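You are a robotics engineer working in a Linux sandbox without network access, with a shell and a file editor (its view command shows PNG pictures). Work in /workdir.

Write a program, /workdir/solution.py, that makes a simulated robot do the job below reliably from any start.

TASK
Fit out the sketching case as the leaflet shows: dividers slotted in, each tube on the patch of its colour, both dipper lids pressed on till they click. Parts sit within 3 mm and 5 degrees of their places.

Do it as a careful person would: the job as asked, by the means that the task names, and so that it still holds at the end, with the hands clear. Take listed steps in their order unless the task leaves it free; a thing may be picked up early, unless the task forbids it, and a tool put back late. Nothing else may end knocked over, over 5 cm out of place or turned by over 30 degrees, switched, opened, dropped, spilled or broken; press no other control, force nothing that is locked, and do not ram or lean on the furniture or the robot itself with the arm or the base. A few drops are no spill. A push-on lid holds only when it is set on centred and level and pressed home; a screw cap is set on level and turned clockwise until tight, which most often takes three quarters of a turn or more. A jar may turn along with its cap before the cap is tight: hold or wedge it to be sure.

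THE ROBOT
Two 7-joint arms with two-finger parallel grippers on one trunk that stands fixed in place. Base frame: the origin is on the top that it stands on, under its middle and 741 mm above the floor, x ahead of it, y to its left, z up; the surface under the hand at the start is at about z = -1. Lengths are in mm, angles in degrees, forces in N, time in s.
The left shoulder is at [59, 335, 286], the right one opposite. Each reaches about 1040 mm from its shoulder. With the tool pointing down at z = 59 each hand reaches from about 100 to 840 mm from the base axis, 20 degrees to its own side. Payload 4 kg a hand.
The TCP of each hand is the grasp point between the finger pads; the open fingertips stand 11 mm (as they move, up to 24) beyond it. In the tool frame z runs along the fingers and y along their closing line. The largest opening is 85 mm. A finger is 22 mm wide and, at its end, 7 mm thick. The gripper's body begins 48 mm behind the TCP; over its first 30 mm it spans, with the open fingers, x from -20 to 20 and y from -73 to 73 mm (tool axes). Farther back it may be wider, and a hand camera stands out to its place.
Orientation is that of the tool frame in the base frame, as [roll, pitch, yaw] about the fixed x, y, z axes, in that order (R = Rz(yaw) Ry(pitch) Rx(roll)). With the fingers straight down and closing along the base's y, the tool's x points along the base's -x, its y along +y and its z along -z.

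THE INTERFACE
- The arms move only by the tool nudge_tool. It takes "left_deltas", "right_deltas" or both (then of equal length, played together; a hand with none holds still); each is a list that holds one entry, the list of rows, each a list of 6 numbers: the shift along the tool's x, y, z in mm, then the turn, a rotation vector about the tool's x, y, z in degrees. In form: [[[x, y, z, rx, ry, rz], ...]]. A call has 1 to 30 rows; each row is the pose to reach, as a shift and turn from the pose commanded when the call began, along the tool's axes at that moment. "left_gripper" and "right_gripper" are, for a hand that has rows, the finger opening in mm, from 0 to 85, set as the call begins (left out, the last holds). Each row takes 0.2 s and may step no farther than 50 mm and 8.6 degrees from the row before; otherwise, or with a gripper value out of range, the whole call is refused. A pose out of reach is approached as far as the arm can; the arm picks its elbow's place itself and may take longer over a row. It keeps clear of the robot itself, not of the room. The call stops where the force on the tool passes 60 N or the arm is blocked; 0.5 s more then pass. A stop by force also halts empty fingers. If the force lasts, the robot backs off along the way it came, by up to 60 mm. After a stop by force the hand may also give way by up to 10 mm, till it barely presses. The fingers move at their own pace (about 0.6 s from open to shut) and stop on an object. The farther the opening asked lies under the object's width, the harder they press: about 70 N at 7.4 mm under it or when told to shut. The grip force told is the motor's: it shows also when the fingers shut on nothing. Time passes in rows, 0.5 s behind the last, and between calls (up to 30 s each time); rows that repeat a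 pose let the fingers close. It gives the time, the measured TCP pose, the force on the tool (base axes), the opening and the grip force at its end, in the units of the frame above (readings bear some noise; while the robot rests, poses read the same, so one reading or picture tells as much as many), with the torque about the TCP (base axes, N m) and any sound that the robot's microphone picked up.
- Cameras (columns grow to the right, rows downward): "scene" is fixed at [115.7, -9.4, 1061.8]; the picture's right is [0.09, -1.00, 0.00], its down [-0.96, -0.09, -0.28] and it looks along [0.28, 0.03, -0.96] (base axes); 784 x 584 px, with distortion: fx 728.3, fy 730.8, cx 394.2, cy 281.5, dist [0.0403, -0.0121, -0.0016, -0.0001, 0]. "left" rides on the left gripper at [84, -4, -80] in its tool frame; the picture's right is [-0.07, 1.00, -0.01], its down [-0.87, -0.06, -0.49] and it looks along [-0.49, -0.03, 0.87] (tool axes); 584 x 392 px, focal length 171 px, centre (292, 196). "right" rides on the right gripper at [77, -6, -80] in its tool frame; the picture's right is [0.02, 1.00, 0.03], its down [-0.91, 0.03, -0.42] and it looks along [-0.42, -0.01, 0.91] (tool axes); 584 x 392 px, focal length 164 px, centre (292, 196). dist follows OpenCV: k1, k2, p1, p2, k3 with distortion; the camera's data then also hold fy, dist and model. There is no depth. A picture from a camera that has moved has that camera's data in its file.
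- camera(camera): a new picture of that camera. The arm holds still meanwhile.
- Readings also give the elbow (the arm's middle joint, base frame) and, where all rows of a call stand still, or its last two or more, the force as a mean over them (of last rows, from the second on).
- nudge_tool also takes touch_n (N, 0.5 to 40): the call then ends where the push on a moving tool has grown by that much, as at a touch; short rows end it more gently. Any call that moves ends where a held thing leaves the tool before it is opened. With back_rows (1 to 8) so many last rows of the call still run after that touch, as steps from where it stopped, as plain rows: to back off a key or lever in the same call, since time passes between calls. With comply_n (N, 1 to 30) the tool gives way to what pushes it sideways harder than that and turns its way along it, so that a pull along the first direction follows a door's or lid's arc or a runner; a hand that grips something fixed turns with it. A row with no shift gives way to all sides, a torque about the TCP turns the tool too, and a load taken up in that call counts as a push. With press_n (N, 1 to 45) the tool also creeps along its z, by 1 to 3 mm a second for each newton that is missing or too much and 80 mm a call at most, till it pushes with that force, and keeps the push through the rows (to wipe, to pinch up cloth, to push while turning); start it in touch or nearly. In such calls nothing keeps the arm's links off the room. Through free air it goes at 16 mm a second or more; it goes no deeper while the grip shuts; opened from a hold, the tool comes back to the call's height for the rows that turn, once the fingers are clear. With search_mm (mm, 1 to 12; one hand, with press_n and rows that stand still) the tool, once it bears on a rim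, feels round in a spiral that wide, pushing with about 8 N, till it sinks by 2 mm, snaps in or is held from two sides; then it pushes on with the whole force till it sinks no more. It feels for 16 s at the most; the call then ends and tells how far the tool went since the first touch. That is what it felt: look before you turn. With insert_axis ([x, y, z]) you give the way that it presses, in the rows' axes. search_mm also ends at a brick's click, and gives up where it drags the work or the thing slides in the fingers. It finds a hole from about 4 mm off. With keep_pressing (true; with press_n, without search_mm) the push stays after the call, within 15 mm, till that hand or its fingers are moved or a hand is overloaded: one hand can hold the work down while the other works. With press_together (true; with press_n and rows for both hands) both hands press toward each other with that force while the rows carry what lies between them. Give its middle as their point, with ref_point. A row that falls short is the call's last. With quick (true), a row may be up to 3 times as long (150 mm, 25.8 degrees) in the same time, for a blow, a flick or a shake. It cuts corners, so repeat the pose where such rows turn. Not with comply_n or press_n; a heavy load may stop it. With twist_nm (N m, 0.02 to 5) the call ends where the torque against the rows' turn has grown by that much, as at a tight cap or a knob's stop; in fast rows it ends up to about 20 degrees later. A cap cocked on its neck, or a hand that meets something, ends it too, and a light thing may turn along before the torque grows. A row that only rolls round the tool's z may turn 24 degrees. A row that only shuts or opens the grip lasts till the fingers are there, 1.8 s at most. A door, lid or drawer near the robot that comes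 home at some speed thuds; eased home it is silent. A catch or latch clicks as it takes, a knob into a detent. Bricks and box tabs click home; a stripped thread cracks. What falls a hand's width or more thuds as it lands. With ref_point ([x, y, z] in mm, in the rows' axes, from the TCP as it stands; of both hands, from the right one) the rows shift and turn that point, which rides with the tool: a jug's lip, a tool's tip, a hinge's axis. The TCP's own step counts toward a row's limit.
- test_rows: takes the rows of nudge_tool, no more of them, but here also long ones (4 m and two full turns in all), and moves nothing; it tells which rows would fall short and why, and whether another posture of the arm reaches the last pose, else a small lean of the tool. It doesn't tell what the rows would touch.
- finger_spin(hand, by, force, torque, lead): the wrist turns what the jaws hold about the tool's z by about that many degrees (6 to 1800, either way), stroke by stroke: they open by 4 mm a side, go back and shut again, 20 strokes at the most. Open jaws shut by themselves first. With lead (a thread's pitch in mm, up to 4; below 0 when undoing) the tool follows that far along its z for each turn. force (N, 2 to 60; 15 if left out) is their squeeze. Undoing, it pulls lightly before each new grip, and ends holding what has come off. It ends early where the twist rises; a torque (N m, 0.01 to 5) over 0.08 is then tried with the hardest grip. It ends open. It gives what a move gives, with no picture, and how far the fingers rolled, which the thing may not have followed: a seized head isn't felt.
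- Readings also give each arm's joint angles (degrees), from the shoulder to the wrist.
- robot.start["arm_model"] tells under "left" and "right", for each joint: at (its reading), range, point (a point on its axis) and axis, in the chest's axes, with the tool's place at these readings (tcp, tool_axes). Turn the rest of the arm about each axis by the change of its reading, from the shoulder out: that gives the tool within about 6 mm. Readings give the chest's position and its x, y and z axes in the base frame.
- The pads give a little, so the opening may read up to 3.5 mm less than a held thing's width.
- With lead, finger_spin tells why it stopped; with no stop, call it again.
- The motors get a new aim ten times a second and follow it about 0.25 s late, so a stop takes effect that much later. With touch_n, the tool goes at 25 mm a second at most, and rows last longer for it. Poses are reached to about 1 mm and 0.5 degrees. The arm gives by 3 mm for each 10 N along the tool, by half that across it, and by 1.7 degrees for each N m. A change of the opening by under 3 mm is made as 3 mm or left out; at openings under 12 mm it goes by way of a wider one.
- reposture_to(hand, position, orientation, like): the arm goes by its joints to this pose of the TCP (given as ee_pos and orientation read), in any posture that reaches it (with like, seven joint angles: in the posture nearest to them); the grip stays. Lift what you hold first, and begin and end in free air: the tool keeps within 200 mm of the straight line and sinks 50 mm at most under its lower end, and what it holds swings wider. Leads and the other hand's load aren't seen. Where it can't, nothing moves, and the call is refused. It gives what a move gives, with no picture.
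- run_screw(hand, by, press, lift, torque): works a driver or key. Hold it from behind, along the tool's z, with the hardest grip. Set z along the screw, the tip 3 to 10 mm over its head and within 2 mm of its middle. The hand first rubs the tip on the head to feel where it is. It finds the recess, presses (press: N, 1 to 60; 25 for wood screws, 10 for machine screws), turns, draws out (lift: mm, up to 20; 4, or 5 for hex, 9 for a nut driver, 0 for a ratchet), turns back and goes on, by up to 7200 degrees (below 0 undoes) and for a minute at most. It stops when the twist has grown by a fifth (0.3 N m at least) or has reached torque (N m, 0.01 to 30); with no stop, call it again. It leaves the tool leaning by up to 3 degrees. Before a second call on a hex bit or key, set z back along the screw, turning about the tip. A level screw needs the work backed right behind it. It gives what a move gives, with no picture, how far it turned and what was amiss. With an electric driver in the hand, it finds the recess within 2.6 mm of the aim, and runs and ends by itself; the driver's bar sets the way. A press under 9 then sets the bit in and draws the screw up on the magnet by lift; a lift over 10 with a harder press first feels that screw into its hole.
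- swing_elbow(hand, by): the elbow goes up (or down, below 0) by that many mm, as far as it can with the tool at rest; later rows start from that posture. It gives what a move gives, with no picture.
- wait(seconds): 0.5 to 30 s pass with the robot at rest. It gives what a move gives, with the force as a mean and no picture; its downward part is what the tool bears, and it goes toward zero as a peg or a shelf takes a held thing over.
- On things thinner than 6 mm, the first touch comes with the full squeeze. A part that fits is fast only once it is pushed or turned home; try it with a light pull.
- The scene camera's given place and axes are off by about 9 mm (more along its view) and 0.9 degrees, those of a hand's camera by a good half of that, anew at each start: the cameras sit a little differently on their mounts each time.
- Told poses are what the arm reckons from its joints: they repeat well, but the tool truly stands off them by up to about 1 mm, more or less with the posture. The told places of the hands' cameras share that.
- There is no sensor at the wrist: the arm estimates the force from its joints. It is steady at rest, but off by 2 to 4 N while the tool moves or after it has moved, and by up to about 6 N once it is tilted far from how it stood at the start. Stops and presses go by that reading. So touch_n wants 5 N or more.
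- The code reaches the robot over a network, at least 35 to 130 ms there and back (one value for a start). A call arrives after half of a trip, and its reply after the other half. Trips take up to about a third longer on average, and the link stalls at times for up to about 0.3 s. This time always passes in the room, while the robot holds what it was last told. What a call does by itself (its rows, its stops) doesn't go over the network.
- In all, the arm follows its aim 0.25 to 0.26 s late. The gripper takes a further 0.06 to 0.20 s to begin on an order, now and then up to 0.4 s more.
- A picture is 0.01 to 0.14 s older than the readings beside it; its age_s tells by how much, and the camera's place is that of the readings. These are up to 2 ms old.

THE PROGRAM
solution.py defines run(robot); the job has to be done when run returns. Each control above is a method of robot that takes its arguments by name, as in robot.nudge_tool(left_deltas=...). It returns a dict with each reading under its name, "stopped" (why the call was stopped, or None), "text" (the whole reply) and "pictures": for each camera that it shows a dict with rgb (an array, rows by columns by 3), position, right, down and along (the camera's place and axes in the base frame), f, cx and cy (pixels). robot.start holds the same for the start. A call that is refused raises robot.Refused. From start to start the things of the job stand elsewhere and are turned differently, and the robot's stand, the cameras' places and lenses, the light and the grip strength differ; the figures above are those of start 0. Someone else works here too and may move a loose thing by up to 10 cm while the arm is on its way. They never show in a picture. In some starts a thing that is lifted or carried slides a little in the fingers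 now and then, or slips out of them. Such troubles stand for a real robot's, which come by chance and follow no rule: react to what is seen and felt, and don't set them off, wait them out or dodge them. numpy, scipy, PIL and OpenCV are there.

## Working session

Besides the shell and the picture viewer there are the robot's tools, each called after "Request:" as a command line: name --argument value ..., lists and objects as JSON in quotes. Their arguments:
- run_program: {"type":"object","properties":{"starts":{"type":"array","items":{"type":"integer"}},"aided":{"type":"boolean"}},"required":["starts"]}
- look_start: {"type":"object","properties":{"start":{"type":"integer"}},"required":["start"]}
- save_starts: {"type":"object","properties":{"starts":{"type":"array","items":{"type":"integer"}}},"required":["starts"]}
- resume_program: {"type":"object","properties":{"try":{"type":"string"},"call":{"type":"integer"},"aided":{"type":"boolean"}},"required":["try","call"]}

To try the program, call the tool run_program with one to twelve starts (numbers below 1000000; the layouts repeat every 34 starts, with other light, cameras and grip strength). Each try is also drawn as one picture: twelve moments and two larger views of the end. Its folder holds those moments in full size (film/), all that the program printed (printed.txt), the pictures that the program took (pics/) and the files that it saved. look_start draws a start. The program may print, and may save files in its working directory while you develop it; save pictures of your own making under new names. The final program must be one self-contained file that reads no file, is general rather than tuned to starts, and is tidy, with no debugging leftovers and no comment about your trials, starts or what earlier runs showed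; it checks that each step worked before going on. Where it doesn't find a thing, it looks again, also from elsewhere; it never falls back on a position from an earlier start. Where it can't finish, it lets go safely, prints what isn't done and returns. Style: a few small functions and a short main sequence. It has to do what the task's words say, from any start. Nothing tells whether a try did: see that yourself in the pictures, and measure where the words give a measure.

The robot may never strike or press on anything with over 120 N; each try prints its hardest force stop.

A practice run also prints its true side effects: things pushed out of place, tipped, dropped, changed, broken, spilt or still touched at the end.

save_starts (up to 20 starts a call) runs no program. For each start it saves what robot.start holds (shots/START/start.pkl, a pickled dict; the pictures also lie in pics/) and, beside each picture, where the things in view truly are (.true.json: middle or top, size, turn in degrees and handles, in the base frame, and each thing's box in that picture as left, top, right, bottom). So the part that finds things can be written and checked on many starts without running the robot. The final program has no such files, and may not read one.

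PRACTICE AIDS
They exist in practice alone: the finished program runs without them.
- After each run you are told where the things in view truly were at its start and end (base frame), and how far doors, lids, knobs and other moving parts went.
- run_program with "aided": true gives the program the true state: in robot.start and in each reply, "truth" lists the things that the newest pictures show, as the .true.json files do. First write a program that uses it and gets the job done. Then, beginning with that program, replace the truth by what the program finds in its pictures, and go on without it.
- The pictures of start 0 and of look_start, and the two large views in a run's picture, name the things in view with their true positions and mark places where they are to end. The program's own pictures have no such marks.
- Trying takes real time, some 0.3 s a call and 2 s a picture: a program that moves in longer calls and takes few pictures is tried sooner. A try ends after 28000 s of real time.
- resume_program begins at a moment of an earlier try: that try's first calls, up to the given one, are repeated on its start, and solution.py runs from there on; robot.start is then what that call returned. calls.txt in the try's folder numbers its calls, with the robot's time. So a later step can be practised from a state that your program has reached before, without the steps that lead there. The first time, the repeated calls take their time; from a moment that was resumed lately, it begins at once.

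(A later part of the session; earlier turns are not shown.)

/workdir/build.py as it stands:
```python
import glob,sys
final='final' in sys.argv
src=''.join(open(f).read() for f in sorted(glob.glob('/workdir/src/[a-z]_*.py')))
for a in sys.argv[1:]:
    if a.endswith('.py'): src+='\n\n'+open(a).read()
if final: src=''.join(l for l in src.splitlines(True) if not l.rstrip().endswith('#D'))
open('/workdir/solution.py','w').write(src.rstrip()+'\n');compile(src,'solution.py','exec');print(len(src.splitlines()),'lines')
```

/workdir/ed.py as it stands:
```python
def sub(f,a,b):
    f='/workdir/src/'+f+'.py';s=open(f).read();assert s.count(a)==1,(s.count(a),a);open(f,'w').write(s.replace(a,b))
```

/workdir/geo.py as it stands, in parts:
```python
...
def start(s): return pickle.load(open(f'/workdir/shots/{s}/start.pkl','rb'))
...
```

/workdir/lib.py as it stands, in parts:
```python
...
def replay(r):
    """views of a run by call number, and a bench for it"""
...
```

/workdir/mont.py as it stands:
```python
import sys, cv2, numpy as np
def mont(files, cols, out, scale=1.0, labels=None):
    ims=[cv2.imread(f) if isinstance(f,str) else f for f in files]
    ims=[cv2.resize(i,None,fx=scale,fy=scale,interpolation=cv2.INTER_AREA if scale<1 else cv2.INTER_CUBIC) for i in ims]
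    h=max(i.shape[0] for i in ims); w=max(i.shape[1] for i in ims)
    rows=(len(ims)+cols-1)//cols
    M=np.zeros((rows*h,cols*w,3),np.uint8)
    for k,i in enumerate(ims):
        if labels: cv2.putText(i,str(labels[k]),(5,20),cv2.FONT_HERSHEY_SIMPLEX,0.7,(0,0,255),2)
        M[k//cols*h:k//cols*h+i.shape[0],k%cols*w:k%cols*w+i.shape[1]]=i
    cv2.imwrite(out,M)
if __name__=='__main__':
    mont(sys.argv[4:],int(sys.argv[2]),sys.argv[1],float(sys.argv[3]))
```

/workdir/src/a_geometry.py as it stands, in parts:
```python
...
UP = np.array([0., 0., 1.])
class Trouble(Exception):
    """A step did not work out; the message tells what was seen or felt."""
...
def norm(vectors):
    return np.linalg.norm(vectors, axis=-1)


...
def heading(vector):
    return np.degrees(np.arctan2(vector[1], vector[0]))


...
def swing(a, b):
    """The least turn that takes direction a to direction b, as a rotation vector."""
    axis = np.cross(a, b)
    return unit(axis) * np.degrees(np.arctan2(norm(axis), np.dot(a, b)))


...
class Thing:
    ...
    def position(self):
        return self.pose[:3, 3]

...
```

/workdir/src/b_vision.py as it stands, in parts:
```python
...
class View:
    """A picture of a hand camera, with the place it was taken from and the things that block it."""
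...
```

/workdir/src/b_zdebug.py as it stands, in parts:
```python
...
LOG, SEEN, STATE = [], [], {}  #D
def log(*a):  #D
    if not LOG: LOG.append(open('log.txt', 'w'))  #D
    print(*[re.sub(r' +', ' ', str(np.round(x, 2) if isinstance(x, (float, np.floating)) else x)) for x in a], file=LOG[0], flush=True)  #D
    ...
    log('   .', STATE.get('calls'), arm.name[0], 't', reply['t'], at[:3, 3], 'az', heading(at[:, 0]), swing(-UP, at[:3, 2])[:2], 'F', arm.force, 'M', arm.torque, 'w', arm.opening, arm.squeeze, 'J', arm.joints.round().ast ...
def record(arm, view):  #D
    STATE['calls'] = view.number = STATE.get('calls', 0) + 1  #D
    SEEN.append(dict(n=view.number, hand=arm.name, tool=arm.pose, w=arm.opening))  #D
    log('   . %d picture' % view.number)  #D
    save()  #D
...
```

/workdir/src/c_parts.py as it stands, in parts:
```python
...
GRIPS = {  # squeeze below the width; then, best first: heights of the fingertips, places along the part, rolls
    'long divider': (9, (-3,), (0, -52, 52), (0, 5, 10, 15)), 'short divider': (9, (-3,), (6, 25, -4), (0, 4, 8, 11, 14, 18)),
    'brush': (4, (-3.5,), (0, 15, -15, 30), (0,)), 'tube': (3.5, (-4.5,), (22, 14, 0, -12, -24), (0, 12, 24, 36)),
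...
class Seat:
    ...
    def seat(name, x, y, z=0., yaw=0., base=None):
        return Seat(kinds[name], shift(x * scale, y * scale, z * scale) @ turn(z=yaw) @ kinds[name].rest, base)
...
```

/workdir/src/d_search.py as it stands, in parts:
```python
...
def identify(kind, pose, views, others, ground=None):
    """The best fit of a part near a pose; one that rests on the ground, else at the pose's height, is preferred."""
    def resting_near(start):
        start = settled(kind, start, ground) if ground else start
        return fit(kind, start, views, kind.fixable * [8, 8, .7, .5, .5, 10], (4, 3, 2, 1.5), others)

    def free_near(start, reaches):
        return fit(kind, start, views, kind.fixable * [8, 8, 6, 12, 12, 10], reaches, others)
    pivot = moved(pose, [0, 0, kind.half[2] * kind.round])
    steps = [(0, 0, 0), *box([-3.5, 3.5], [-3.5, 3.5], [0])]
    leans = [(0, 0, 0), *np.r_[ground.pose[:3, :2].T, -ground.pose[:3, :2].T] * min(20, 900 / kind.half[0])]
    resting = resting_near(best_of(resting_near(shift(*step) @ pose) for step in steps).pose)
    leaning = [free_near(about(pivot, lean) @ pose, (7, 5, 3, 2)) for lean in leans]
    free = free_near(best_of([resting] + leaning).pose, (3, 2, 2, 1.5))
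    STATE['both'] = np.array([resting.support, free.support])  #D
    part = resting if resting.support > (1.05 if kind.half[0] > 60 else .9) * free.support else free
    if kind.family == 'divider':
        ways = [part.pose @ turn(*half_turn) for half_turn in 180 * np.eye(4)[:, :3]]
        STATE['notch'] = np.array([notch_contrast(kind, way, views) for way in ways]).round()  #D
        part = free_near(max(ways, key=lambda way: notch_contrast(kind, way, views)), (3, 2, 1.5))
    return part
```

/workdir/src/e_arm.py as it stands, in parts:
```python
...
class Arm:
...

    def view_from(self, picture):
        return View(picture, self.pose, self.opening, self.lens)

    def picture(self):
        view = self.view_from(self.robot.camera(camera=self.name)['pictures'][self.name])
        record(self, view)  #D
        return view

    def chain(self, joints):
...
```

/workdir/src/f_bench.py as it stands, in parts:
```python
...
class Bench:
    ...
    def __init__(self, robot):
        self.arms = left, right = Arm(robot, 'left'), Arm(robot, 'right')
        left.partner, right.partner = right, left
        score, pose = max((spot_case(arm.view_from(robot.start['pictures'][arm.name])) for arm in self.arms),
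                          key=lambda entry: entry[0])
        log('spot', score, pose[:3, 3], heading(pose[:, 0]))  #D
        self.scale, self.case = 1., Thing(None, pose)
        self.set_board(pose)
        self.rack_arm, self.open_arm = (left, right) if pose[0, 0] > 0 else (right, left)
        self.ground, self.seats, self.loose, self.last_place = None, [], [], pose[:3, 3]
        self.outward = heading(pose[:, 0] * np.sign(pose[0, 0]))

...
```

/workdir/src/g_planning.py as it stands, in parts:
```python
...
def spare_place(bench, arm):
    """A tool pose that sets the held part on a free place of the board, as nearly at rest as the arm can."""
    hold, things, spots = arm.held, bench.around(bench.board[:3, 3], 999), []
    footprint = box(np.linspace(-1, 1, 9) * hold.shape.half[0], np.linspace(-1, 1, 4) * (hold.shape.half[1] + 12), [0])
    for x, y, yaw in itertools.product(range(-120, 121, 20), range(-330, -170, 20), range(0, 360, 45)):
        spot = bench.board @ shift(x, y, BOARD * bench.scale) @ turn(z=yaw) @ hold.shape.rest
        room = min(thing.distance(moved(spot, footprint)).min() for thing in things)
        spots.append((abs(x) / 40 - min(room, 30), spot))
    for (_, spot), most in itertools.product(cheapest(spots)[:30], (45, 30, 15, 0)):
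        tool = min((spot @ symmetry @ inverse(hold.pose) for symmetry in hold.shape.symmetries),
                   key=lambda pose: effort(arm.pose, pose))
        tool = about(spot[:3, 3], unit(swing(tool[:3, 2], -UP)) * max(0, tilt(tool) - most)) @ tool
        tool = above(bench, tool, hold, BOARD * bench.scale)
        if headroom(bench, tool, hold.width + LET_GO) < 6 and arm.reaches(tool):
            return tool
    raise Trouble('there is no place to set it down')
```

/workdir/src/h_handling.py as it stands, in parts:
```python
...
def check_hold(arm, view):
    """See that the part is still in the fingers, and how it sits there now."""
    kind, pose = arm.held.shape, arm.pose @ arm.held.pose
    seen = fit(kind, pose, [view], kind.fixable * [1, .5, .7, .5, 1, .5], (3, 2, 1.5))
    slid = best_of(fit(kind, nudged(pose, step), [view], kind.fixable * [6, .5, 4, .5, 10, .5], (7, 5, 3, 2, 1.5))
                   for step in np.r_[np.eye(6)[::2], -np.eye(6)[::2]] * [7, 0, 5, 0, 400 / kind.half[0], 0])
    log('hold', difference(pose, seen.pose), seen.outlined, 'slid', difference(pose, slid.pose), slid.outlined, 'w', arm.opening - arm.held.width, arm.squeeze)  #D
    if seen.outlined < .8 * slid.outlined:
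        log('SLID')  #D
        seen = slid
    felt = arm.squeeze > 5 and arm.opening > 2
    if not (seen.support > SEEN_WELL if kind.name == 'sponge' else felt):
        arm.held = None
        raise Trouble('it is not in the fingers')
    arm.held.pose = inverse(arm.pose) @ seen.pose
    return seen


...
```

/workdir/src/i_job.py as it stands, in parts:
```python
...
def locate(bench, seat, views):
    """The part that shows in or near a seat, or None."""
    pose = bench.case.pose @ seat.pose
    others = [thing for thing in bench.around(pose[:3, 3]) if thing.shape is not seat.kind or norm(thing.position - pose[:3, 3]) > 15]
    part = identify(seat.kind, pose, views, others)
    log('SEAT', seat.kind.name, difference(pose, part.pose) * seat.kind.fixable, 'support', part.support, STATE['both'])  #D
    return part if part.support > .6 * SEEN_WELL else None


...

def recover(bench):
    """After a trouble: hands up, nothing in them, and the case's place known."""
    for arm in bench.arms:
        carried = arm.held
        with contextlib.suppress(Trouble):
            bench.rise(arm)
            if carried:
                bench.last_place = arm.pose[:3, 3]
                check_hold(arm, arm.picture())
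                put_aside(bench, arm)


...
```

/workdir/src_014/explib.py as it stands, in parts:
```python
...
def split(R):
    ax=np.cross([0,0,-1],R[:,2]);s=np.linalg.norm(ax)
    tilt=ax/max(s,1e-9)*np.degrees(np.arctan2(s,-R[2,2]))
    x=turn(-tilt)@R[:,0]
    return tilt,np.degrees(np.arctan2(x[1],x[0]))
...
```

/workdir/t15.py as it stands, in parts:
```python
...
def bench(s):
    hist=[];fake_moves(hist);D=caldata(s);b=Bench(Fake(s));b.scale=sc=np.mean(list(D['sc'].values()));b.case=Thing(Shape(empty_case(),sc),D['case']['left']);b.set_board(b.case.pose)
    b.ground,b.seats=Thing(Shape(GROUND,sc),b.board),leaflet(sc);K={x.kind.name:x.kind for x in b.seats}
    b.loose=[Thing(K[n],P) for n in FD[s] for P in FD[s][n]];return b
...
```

```bash
cd /workdir && grep -E '^(found|TROUBLE|seen|plan|gripped|hold|down)|heard|left the tool' runs/016_start20/log.txt | sed -n '20,$p' | sed -E 's/ M \[[^]]*\]//; s/ J \[[^]]*\]//; s/; the commanded.*one//' | cut -c1-165; cat > show.py <<'E'
from lib import *
b=replay(sys.argv[1]);ns=[min(b.N,key=lambda k:abs(k-int(a))) for a in sys.argv[2:]]
ims=[(b.V[n].rgb*b.V[n].lens.balance).clip(0,255).astype(np.uint8)[20:350,110:480,::-1].copy() for n in ns]
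mont(ims,min(3,len(ns)),'v/s.png',1.3,ns)
E
python3 show.py 016_start20 75 77 85
```

```text
found dipper [ 94. -221.4 10.2] yaw 0.0 tilt [-0.2 -0.2] support 0.62
plan left 1.25 19.93 tilt 0.43
seen long divider [ 30.1 178.1 14.4] yaw 0.1 tilt [-1.1 0. ] support 0.78 moved [ -0.42 0.03 0.7 -0.4 2.28 -179.95] [0.22 0.78] last 0.84 3
gripped long divider -0.03 46.4
hold [-0. -0.5 -0.03 -0.02 0.01 -0.01] 0.73 slid [ 0.73 -0.5 -3.59 -0.02 -5.09 -0.03] 0.78 w -0.03 46.8
 . 76 l t 188.5 [ 3.63 3.94 82.19] az -88.0 [0.09 0.2 ] F [-1.1 0.4 -0.9] w 0.0 40.6 stopped (left hand): the held thing left the tool 
TROUBLE long divider stopped (left hand): the held thing left the tool
hold [ 0.07 0.12 0.01 -0.02 -0.02 0.11] 0.08 slid [ 6.91 0.64 -0.48 -0.11 -2.7 0.7 ] 0.21 w -3.93 40.6
found long divider [ -23.3 -395. 8.2] yaw 179.9 tilt [-4. 0.2] support 0.47
plan left 1.22 19.93 tilt 0.64
seen long divider [ 30. 215.8 14.3] yaw 0.0 tilt [-1. 0.1] support 0.75 moved [ -0.31 0.26 0.82 -0.33 2.42 -179.97] [0.2 0.75] last 0.82 3
gripped long divider -0.03 47.6
hold [ 0.27 -0.47 -0.01 0.04 -0.01 -0.01] 0.72 slid [ 0.56 -0.42 -2.67 0.03 -3.41 -0.09] 0.75 w -0.03 46.9
hold [ 0.29 0.2 0.04 0.01 -0.03 0.16] 0.53 slid [-1.47 0.36 -4.72 -0.05 -1.85 0.11] 0.57 w -0.03 47.3
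hold [-0.45 -0.22 0.02 -0.02 -0.14 0.12] 0.57 slid [-0.49 -0.17 0.22 0.02 -5.38 -0.17] 0.57 w -0.03 46.8
hold [-0.15 0.3 -0.01 0.01 -0.02 0.17] 0.57 slid [ 4.55 0.32 -0.73 -0.05 1.49 0.25] 0.57 w -0.03 47.4
hold [ 0.08 -0.04 0.01 0.03 -0.04 0.1 ] 0.59 slid [ 4.8 -0.05 0.19 0.01 -1.31 0.07] 0.64 w -0.03 47.1
TROUBLE long divider it does not go down into its seat
hold [-0.44 0.22 -0. -0. -0.07 -0.03] 0.51 slid [-2.55 0.2 0.66 0.08 -2.69 -0.08] 0.55 w -0.03 47.1
 . 175 l t 359.4 [ 43.89 -228.52 65.09] az 44.3 [-0.43 -0.14] F [-0.4 1.6 2. ] w 3.9 46.7 stopped in row 1 (left hand): the force on the tool changed by  {'heard': '
found long divider [ 174.9 -236.7 -7.5] yaw -91.3 tilt [-7.3 -9.9] support 0.72
plan right 25.56 24.93 tilt 9.24
seen long divider [ 175.9 -235.1 -16.5] yaw -90.0 tilt [ 0.8 -8.9] support 0.45 moved [-2.67 -0.65 -8.78 -1.03 8.09 -0.07] [0.17 0.45] last 0.62 2
TROUBLE long divider it lies otherwise than it did
plan right 3.61 19.93 tilt 4.01
seen long divider [ -22.2 -396.9 14.3] yaw 179.9 tilt [-9. 0.4] support 0.22 moved [-1.06 2.29 6.05 4.97 -0.18 -0.01] [0.08 0.22] last 0.32 3
TROUBLE long divider it is no longer there
found long divider [-110.3 -437.6 18.1] yaw -0.2 tilt [163. 10.2] support 0.45
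TROUBLE long divider neither hand can take it
TROUBLE long divider neither hand can take it
plan left 2.15 19.93 tilt 0.46
seen short divider [ 30. 257.5 14.8] yaw -179.9 tilt [-0.5 0. ] support 0.72 moved [-0.22 0.04 0.95 0.95 0.1 0.02] [0.2 0.72] last 0.85 3
gripped short divider -0.03 46.6
hold [-0.5 0.38 0.06 -0.01 0.11 0.12] 0.71 slid [-0.09 0.4 4.36 -0.04 -1.98 0.13] 0.72 w -0.03 46.6
hold [-0.18 -0.09 0.02 0.01 0.02 0.31] 0.62 slid [-1.16 -0.13 -4.67 -0.01 1.32 0.32] 0.66 w -0.03 46.7
TROUBLE short divider the case is not where it was
hold [-0.04 -0.01 -0. -0.06 -0.02 0.04] 0.6 slid [-1.08 -0.02 -4.72 -0.02 0.93 0.06] 0.67 w -0.03 46.7
found short divider [ -91. -227.8 26. ] yaw 56.2 tilt [39.5 63.2] support 0.77
plan left 0.15 19.93 tilt 0.89
seen short divider [ 30. 298.1 14.7] yaw -0.0 tilt [-0.8 -0.1] support 0.74 moved [ 0.17 -0.28 0.31 0.1 -0.32 -0.08] [0.32 0.73] last 0.76 2
gripped short divider -0.03 46.6
hold [-0. -0.3 -0.02 0.06 0.02 -0.04] 0.5 slid [ 1. -0.28 -0.08 0.02 2.57 -0.01] 0.5 w -0.03 47.0
hold [ 0.2 0.05 0.03 -0.05 -0.04 0.01] 0.69 slid [ 1.13 0.09 -3.99 -0.03 -4.76 -0.02] 0.7 w -0.03 47.1
TROUBLE short divider the case is not where it was
hold [-0.09 0.07 0.02 -0.04 -0.05 0.02] 0.68 slid [ 0.8 0.11 -4. -0.01 -4.66 -0.01] 0.69 w -0.03 47.1
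found short divider [ 48.5 -222.6 19.6] yaw 92.8 tilt [-5.2 86.7] support 0.72
plan left 2.14 19.93 tilt 0.68
seen short divider [ 29.8 338.7 14.8] yaw 179.9 tilt [-0.5 -0.4] support 0.77 moved [ 0.2 0.44 0.67 -0.16 0.15 -0.07] [0.29 0.77] last 0.77 2
gripped short divider -0.03 46.6
 . 281 l t 585.4 [ 23.8 339.15 86.49] az -0.1 [-0.1 -0.6] F [-0.3 0.7 -1.9] w 0.0 41.1 stopped in row 3 (left hand): the held thing left the tool 
TROUBLE short divider stopped in row 3 (left hand): the held thing left the tool
hold [-0. 0.35 0. -0.07 0. -0.27] 0.3 slid [ 5.73 0.35 -0.38 -0.05 -10.86 -0.29] 0.37 w -3.93 41.1
found short divider [ 30.7 338.9 14.2] yaw -179.9 tilt [-1.1 0.5] support 0.72
plan left 2.21 19.93 tilt 1.27
seen short divider [ 30.5 338.4 14.8] yaw 179.9 tilt [-0.6 -0.2] support 0.78 moved [ 0.3 0.5 0.55 -0.58 0.7 -0.26] [0.19 0.77] last 0.79 2
gripped short divider -0.03 46.4
 . 298 l t 606.6 [ 24.48 338.2 88.29] az -0.1 [-0.7 0. ] F [ 0.3 1.3 -2.5] w 0.0 37.4 stopped in row 3 (left hand): the held thing left the tool 
TROUBLE short divider stopped in row 3 (left hand): the held thing left the tool
hold [-0.03 -0.66 0.01 -0.18 0.01 0.26] 0.41 slid [ 6.25 -0.62 -0.51 -0.2 -13.21 0.36] 0.61 w -3.93 37.4
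found short divider [ 29.9 339.4 13.6] yaw -179.9 tilt [-0.8 0.9] support 0.73
plan left 2.2 19.93 tilt 1.18
seen short divider [ 29.7 339. 14.5] yaw 179.8 tilt [-0.7 0. ] support 0.80 moved [ 0.22 0.49 0.87 -0.08 0.88 -0.31] [0.19 0.8 ] last 0.79 2
gripped short divider -0.03 47.1
hold [-0.36 0.17 0.02 -0.05 0.02 0.11] 0.65 slid [-0.67 0.16 -0.81 -0.04 -0.24 0.1 ] 0.64 w -0.03 46.3
hold [ 0.86 0.15 -0.1 0.04 -0.12 0.07] 0.57 slid [-0.23 0.15 -5.16 0.01 0.34 0.24] 0.7 w -0.03 46.7
TROUBLE short divider the case is not where it was
hold [ 0.03 0.1 -0.03 -0.01 -0.04 0.14] 0.62 slid [-1.14 0.05 -4.95 -0.01 0.27 0.23] 0.7 w -0.03 46.7
```

View /workdir/v/s.png

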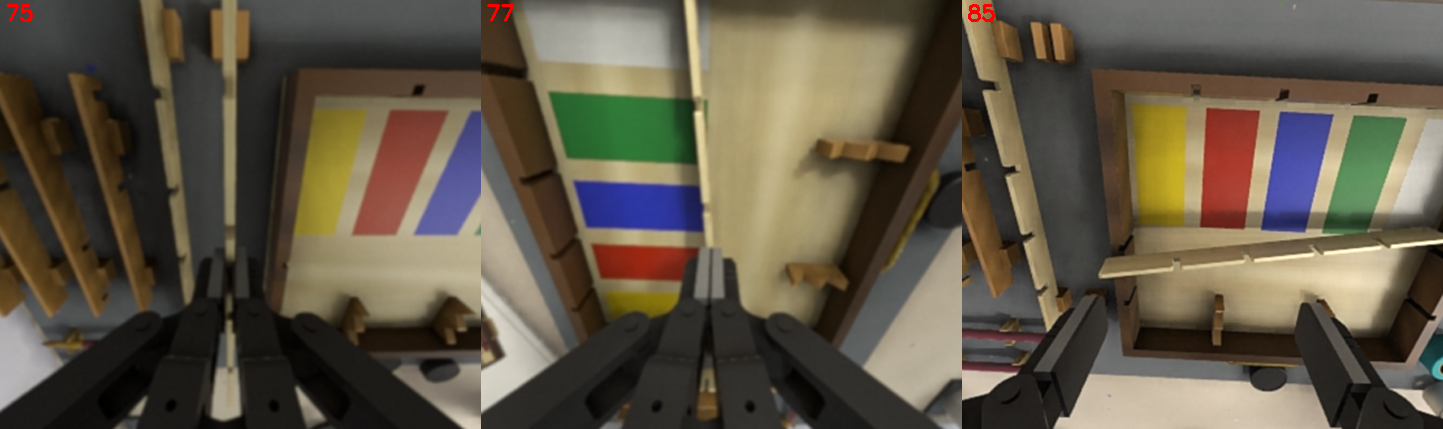

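```bash
cd /workdir && python3 - <<'E'
from ed import sub
sub('d_search',"    leans = [(0, 0, 0), *np.r_[ground.pose[:3, :2].T, -ground.pose[:3, :2].T] * min(20, 900 / kind.half[0])]\n",
"    leans = [(0, 0, 0)] + [side * pose[:3, k] * min(20, 900 / kind.half[1 - k]) for k in (0, 1) for side in (-1, 1)]\n")
sub('h_handling',"    if seen.outlined < .8 * slid.outlined:\n","    true_hold(arm, pose)  #D\n    if seen.outlined < .7 * slid.outlined:\n")
sub('c_parts',"'long divider': (9, (-3,), (0, -52, 52), (0, 5, 10, 15)), 'short divider': (9, (-3,)","'long divider': (9, (-7,), (0, -52, 52), (0, 5, 10, 15)), 'short divider': (9, (-7,)")
sub('i_job',"            recover(bench)\n","            if 'divider' in seat.kind.name and norm(bench.rack_arm.pose[:2, 3] - bench.case.position[:2]) < 160: raise Trouble('stop')  #D\n            recover(bench)\n")
sub('g_planning',"        spots.append((abs(x) / 40 - min(room, 30), spot))\n","        spots += [(abs(x) / 40 - min(room, 30), spot)] * int(room > 5)\n")
sub('i_job',"    return part if part.support","    true_seat(bench, seat)  #D\n    return part if part.support")
sub('b_zdebug',"def record(arm, view):  #D\n","def record(arm, view, reply):  #D\n    STATE['truth'] = reply.get('truth', [])  #D\n")
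sub('b_zdebug',"w=arm.opening))","w=arm.opening, truth=STATE['truth'], held=arm.held and (arm.held.shape.name, arm.held.pose)))")
sub('e_arm',"""        view = self.view_from(self.robot.camera(camera=self.name)['pictures'][self.name])
        record(self, view)  #D
        return view
""","""        reply = self.robot.camera(camera=self.name)
        view = self.view_from(reply); record(self, view, reply); return view  #D
        return self.view_from(reply)
""")
sub('e_arm',"""    def view_from(self, picture):
        return View(picture, self.pose""","""    def view_from(self, reply):
        return View(reply['pictures'][self.name], self.pose""")
sub('f_bench',"""arm.view_from(robot.start['pictures'][arm.name])) for arm in self.arms),
                          key""","""arm.view_from(robot.start)) for arm in self.arms), key""")
E
cat >> src/b_zdebug.py <<'E'
def true_one(kind, pose):  #D
    near = [t for t in STATE['truth'] if all(w in t['name'] for w in kind.name.split()) and 'centre' in t]  #D
    return min(near, key=lambda t: norm(t['centre'] - pose[:3, 3]), default=None)  #D
def true_hold(arm, pose):  #D
    t = true_one(arm.held.shape, pose)  #D
    if t: log('truehold', arm.held.shape.name, (t['centre'] - pose[:3, 3]) @ arm.pose[:3, :3], 'tilt', t.get('tilt'), norm(swing(pose[:3, 2], UP)))  #D
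def true_seat(bench, seat):  #D
    pose = bench.case.pose @ seat.pose; t = true_one(seat.kind, pose)  #D
    if t: log('trueseat', seat.kind.name, (t['centre'] - pose[:3, 3]) @ pose[:3, :3], 'yaw', (t.get('yaw', 0) - heading(pose[:, 0]) + 45) % 90 - 45, 'tilt', t.get('tilt'))  #D
E
cat > src/z_debug.py <<'E'
def guarded(f):  #D
    def g(robot):  #D
        try: f(robot)  #D
        except Exception as e:  #D
            import traceback; log(traceback.format_exc()); print('CRASH', repr(e))  #D
    return g  #D
run = guarded(run)  #D
E
python3 build.py
```

```text
1430 lines
```

```bash
cd /workdir && ls && wc -l src/*.py && cat src/a_geometry.py src/b_vision.py
```

```text
boards.pkl
build.py
cal0.pkl
cal1.pkl
cal2.pkl
coarse.pkl
ed.py
exp
found.pkl
found2.pkl
geo.py
lg.sh
lib.py
mkresume.py
mont.py
pics
runs
shots
show.py
sight.pkl
solution.py
src
src_014
start0
t1.py
t10.py
t11.py
t12.py
t13.py
t14.py
t15.py
t16.py
t17.py
t2.py
t3.py
t4.py
t5.py
t6.py
t7.py
t8.py
t9.py
t_cal.py
t_coarse.py
t_ortho.py
t_show.py
tab.py
v
  153 src/a_geometry.py
  181 src/b_vision.py
   41 src/b_zdebug.py
  149 src/c_parts.py
  120 src/collect.py
  146 src/d_search.py
  216 src/e_arm.py
   68 src/explib.py
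  156 src/f_bench.py
  108 src/g_planning.py
  147 src/h_handling.py
  126 src/i_job.py
    7 src/z_debug.py
 1618 total
"""Fit out the sketching case.

Every part is found by fitting its shape to the edges in the hand cameras' pictures. It is
looked at again before it is gripped, in the fingers, and once it has been set down.
Lengths are in mm, angles in degrees; a pose is a 4 x 4 matrix.
"""
import collections
import contextlib
import itertools

import cv2
import numpy as np
from scipy.spatial import ConvexHull
from scipy.spatial.transform import Rotation

UP = np.array([0., 0., 1.])


class Trouble(Exception):
    """A step did not work out; the message tells what was seen or felt."""


# ---------------------------------------------------------------- geometry

def shift(x=0., y=0., z=0.):
    pose = np.eye(4)
    pose[:3, 3] = x, y, z
    return pose


def turn(x=0., y=0., z=0.):
    pose = np.eye(4)
    pose[:3, :3] = cv2.Rodrigues(np.radians([x, y, z], dtype=float))[0]
    return pose


def about(point, angles):
    return shift(*point) @ turn(*angles) @ shift(*-point)


def rotvec(pose):
    return Rotation.from_matrix(pose[:3, :3]).as_rotvec(degrees=True)


def inverse(pose):
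    return np.linalg.inv(pose)


def moved(pose, points):
    return np.asarray(points, float) @ pose[:3, :3].T + pose[:3, 3]


def norm(vectors):
    return np.linalg.norm(vectors, axis=-1)


def unit(vectors):
    return vectors / np.maximum(norm(vectors), 1e-9)[..., None]


def heading(vector):
    return np.degrees(np.arctan2(vector[1], vector[0]))


def wrap(angle):
    return (angle + 180) % 360 - 180


def ramp(value, zero, one):
    return np.clip((value - zero) / (one - zero), 0, 1)


def swing(a, b):
    """The least turn that takes direction a to direction b, as a rotation vector."""
    axis = np.cross(a, b)
    return unit(axis) * np.degrees(np.arctan2(norm(axis), np.dot(a, b)))


def cheapest(options):
    return sorted(options, key=lambda option: option[0])


def box(xs, ys, zs):
    return np.array(list(itertools.product(xs, ys, zs)), float)


def lathe(*rings, sides=24):
    """Corners of a body round the z axis, from rings of (z, radius) or (z, radius in x, radius in y)."""
    angles = np.linspace(0, 2 * np.pi, sides, endpoint=False)
    return np.array([[ring[1] * np.cos(a), ring[-1] * np.sin(a), ring[0]] for ring in rings for a in angles])


class Shape:
    """A union of convex solids, each given as (colour, corners), with sample points on their edges."""

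    def __init__(self, solids, scale=1.):
        self.colours = [colour for colour, _ in solids]
        self.hulls = [ConvexHull(scale * np.array(corners)) for _, corners in solids]
        faces = [np.unique(hull.equations.round(6), axis=0) for hull in self.hulls]
        self.faces = np.vstack(faces)
        self.first_faces = np.cumsum([0] + [len(f) for f in faces[:-1]])
        self.corners = np.vstack([hull.points for hull in self.hulls])
        samples = [(k, *sample) for k, hull in enumerate(self.hulls) for sample in self.edge_samples(hull)]
        owner, points, along, sides, spacing = map(np.array, zip(*samples))
        keep = ((self.distances(points) < .02).sum(1) == 1) & np.array([bool(c) for c in self.colours])[owner]
        self.owner, self.points, self.along, self.sides, self.spacing = (
            a[keep] for a in (owner, points, along, sides, spacing))
        self.sharp = (self.sides[:, 0] * self.sides[:, 1]).sum(1) < .6

    @staticmethod
    def edge_samples(hull):
        for face, k in zip(*np.nonzero(hull.neighbors > np.arange(len(hull.simplices))[:, None])):
            sides = hull.equations[[face, hull.neighbors[face, k]], :3]
            if sides[0] @ sides[1] < .99999:
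                a, b = hull.points[np.delete(hull.simplices[face], k)]
                count = int(np.ceil(norm(b - a) ** .65))
                for part in (np.arange(count) + .5) / count:
                    yield a + (b - a) * part, unit(b - a), sides, norm(b - a) / count

    def distances(self, points):
        """About how far each point lies outside each solid."""
        return np.maximum.reduceat(points @ self.faces[:, :3].T + self.faces[:, 3], self.first_faces, 1)

    def free_share(self, starts, ends, margin):
        """The share of each straight way that is covered before it meets a solid, grown by the margin."""
        a, b = (points @ self.faces[:, :3].T + (self.faces[:, 3] - margin) for points in (starts, ends))
        crossing = a / np.where(a == b, 1e-9, a - b)
        enter = np.maximum.reduceat(np.where(a > 0, np.where(b > 0, 2, crossing), 0), self.first_faces, 1)
        leave = np.minimum.reduceat(np.where((a <= 0) & (b > 0), crossing, 1), self.first_faces, 1)
        return np.where(enter < leave, enter, 1).min(1)


class Thing:
    """A shape at a pose, with how well pictures bore out its outline, alone and together with its colour."""

    def __init__(self, shape, pose):
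        self.shape, self.pose, self.outlined, self.support = shape, pose, 0., 0.

    @property
    def position(self):
        return self.pose[:3, 3]

    def distance(self, points):
        return self.shape.distances(moved(inverse(self.pose), points)).min(1)

    def free_share(self, starts, ends, margin):
        back = inverse(self.pose)
        return self.shape.free_share(moved(back, starts), moved(back, ends), margin)

    def hides(self, eye, points, margin=-.05):
        return self.free_share(eye, points, margin) < 1


# ---------------------------------------------------------------- pictures

HUES = {  # hue, its tolerance, least saturation, greatest saturation
    'yellow': (50, 12, .5, 1), 'red': (0, 14, .45, 1), 'blue': (232, 22, .35, 1), 'green': (125, 28, .3, 1),
    'pink': (335, 20, .15, .65), 'teal': (180, 22, .3, 1), 'orange': (34, 12, .5, 1), 'maroon': (335, 22, .35, 1),
    'birch': (40, 16, .12, .55), 'beech': (27, 12, .36, 1), 'walnut': (18, 20, .25, 1), 'brass': (37, 14, .42, 1)}
PAD = Shape([(None, box([-12, 12], [-8.5, 8.5], [-60, 1]))])
PALM = Shape([(None, box([-21, 21], [-80, 80], [-140, -36]))])


def fingertip(opening):
    """How far the fingertips stand beyond the TCP."""
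    return 24.5 - 13 * ((opening - 12) / 73) ** 2


def likeness(rgb, colour):
    """How well pixels match a named colour, from 0 to 1."""
    hsv = cv2.cvtColor(np.float32(rgb).reshape(1, -1, 3), cv2.COLOR_RGB2HSV).reshape(rgb.shape)
    hue, saturation, value = np.moveaxis(hsv, -1, 0)
    if colour == 'black':
        return ramp(value, 105, 65) * ramp(saturation * value, 32, 16)
    if colour == 'white':
        return ramp(value, 110, 170) * ramp(saturation, .24, .12)
    if colour == 'steel':
        return ramp(saturation * value, 50, 25)
    middle, spread, least, most = HUES[colour]
    return (ramp(abs(wrap(hue - middle)), 1.5 * spread, .7 * spread) * ramp(value, 12, 30)
            * ramp(saturation, least - .08, least + .08) * ramp(saturation, most + .16, most))


class View:
    """A picture of a hand camera, with the place it was taken from and the things that block it."""

    def __init__(self, picture, tool, opening, lens):
        self.lens, self.tool = lens, tool
        self.rgb = cv2.GaussianBlur(np.float32(picture['rgb']), (0, 0), .7)
        self.focal, self.centre = picture['f'], np.array([picture['cx'], picture['cy']]) - .5
        self.told = shift(*picture['position'])
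        self.told[:3, :3] = np.transpose([picture['right'], picture['down'], picture['along']])
        tips = tool @ shift(z=fingertip(opening))
        self.blockers = [Thing(PALM, tips)] + [Thing(PAD, tips @ shift(y=side * (opening / 2 + 7.5)))
                                               for side in (-1, 1)]

    @property
    def pose(self):
        return self.told @ self.lens.mount

    def project(self, points):
        local = moved(inverse(self.pose), points)
        return local[..., :2] / np.maximum(local[..., 2:], 1e-3) * self.focal + self.centre

    def sees(self, points, others=()):
        pixels = self.project(points)
        seen = ((pixels > 3) & (pixels < np.array(self.rgb.shape[1::-1]) - 4)).all(1)
        for thing in (*self.blockers, *others):
            seen[seen] = ~thing.hides(self.pose[:3, 3], points[seen], .6)
        return seen

    def colours(self, pixels):
        pixels = np.float32(np.clip(pixels, -9, 9999))
        rgb = cv2.remap(self.rgb, pixels, None, cv2.INTER_CUBIC, borderMode=cv2.BORDER_REPLICATE)
        return rgb.clip(0, 255) * self.lens.balance


class Lens:
    """What has been learnt about a hand camera: its offset from the told place, and its white balance."""

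    def __init__(self):
        self.mount, self.balance = np.eye(4), np.ones(3, np.float32)


class Outline:
    """The edges of a thing that show in a view, each sample matched to the best edge near it in the picture."""

    def __init__(self, thing, view, reach, others=()):
        shape, eye = thing.shape, view.pose[:3, 3]
        facing = np.einsum('nkj,nj->nk', shape.sides, moved(inverse(thing.pose), eye) - shape.points) > 0
        rim = facing[:, 0] != facing[:, 1]
        index = np.flatnonzero(rim | facing.all(1) & shape.sharp & (reach < 2.5))
        points = moved(thing.pose, shape.points[index])
        seen = view.sees(points, others) & ~thing.hides(eye, points)
        index, self.points, self.view = index[seen], points[seen], view
        self.index, self.rim, self.pixels = index, rim[index], view.project(self.points)
        step = view.project(moved(thing.pose, shape.points[index] + .1 * shape.along[index])) - self.pixels
        out = view.project(moved(thing.pose, shape.points[index] + .1 * shape.sides[index].sum(1))) - self.pixels
        self.across = unit(step)[:, ::-1] * [1, -1]
        self.across *= np.where((self.across * out).sum(1) < 0, -1, 1)[:, None]
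        self.length = np.minimum(10 * norm(step) * shape.spacing[index], 2.) / 2
        self.offset = self.strength = self.match = np.zeros(len(index))
        self.colours = np.array(shape.colours)[shape.owner[index]]
        if len(index):
            self.search(unit(step), reach)

    def search(self, along, reach):
        offsets = np.arange(-reach - 2.5, reach + 2.6, .5)
        line = self.pixels[:, None] + offsets[:, None] * self.across[:, None]
        before, middle, after = (self.view.colours(line + k * along[:, None]) for k in (-1, 0, 1))
        rgb = (before + middle + after) / 3
        like = np.zeros(rgb.shape[:2])
        for colour in set(self.colours):
            like[self.colours == colour] = likeness(rgb[self.colours == colour], colour)
        slope = norm(rgb[:, 4:-2] - rgb[:, 2:-4])
        left, peak, right = slope[:, :-2], slope[:, 1:-1], slope[:, 2:]
        clear = np.maximum(peak - .7 * norm(after - before)[:, 4:-4], 0) * (peak >= left) * (peak > right)
        strength = clear ** 2 / (clear ** 2 + 50)
        inside, outside, offsets = like[:, :-8], like[:, 8:], offsets[4:-4]
        fitting = np.where(self.rim[:, None], (.15 + inside) * (1.3 - outside), 1)
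        merit = strength * clear ** .3 * fitting * np.exp(-.5 * (offsets / reach) ** 2)
        best = np.arange(len(merit)), merit.argmax(1)
        bend = np.minimum(left[best] - 2 * peak[best] + right[best], -1e-6)
        self.offset = offsets[best[1]] + np.clip(.25 * (left[best] - right[best]) / bend, -.25, .25)
        self.strength, self.match = strength[best], inside[best]

    def gradients(self):
        """Pixels across the edge for each mm that a sample point moves along the base's axes."""
        pose = self.view.pose
        local = moved(inverse(pose), self.points)
        inward = -(self.across * local[:, :2]).sum(1) / local[:, 2]
        return (np.c_[self.across, inward] * self.view.focal / local[:, 2:]) @ pose[:3, :3].T


def sensitivity(pose, points, gradients):
    """Pixels across each edge for a mm or degree that the points move along or about the pose's axes."""
    local = gradients @ pose[:3, :3]
    return np.c_[local, np.radians(np.cross(moved(inverse(pose), points), local))]


def nudged(pose, step):
    return pose @ shift(*step[:3]) @ turn(*step[3:6])


def difference(a, b):
    """The step that nudges pose a to pose b."""
    relative = inverse(a) @ b
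    return np.r_[relative[:3, 3], rotvec(relative)]


def robust_step(rows, outlines, reach, drift, leeway):
    """The step that best explains the outlines' offsets, the unknowns being expected within their leeway."""
    offsets = np.concatenate([o.offset for o in outlines])
    trust = np.concatenate([o.length * o.strength * (.3 + .7 * o.match) for o in outlines])
    stiffness, step = 1 / np.square(leeway), np.zeros(len(leeway))
    for tolerance in np.geomspace(reach / 1.5, max(reach / 6, .3), 5):
        weighted = rows.T * trust / (1 + ((offsets - rows @ step) / tolerance) ** 2) ** 2
        step = np.linalg.solve(weighted @ rows + np.diag(stiffness), weighted @ offsets - stiffness * drift)
    return step


def fit(shape, pose, views, leeway, reaches=(6, 4, 3, 2, 1.5), others=()):
    """The thing near a pose that best fits the views; its edges are sought within ever fewer pixels."""
    thing = Thing(shape, pose)
    for reach in reaches:
        outlines = [Outline(thing, view, reach, others) for view in views]
        rows = np.vstack([sensitivity(thing.pose, o.points, o.gradients()) for o in outlines])
        step = robust_step(rows, outlines, reach, difference(pose, thing.pose), leeway)
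        thing.pose = nudged(thing.pose, step)
    misfit = np.concatenate([o.offset for o in outlines]) - rows @ step
    length = np.concatenate([o.length * o.rim for o in outlines])
    borne = np.concatenate([o.strength * (.1 + .9 * o.match) for o in outlines]) * ramp(abs(misfit), 1.2, .5)
    main = length * np.concatenate([o.colours == shape.colours[0] for o in outlines])
    coloured = np.concatenate([o.match for o in outlines]) @ main / (main.sum() + .1)
    thing.outlined = borne @ length / (length.sum() + 5)
    thing.support = thing.outlined * ramp(coloured, 0, .4)
    return thing


def calibrate(solids, scale, pose, views, reaches, leeway):
    """Fit the case, its scale and the mount of the views' camera together."""
    lens, case = views[0].lens, Thing(Shape(solids, scale), pose)
    for reach in reaches:
        outlines = [Outline(case, view, reach) for view in views]
        rows = np.vstack([np.c_[sensitivity(case.pose, o.points, o.gradients()),
                                -sensitivity(o.view.pose, o.points, o.gradients()),
                                (o.gradients() * (o.points - case.position)).sum(1)] for o in outlines])
        drift = np.r_[difference(pose, case.pose), difference(np.eye(4), lens.mount), 0]
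        step = robust_step(rows, outlines, reach, drift, leeway)
        lens.mount, scale = nudged(lens.mount, step[6:]), scale * (1 + step[12])
        case = Thing(Shape(solids, scale), nudged(case.pose, step))
    return case, scale
```

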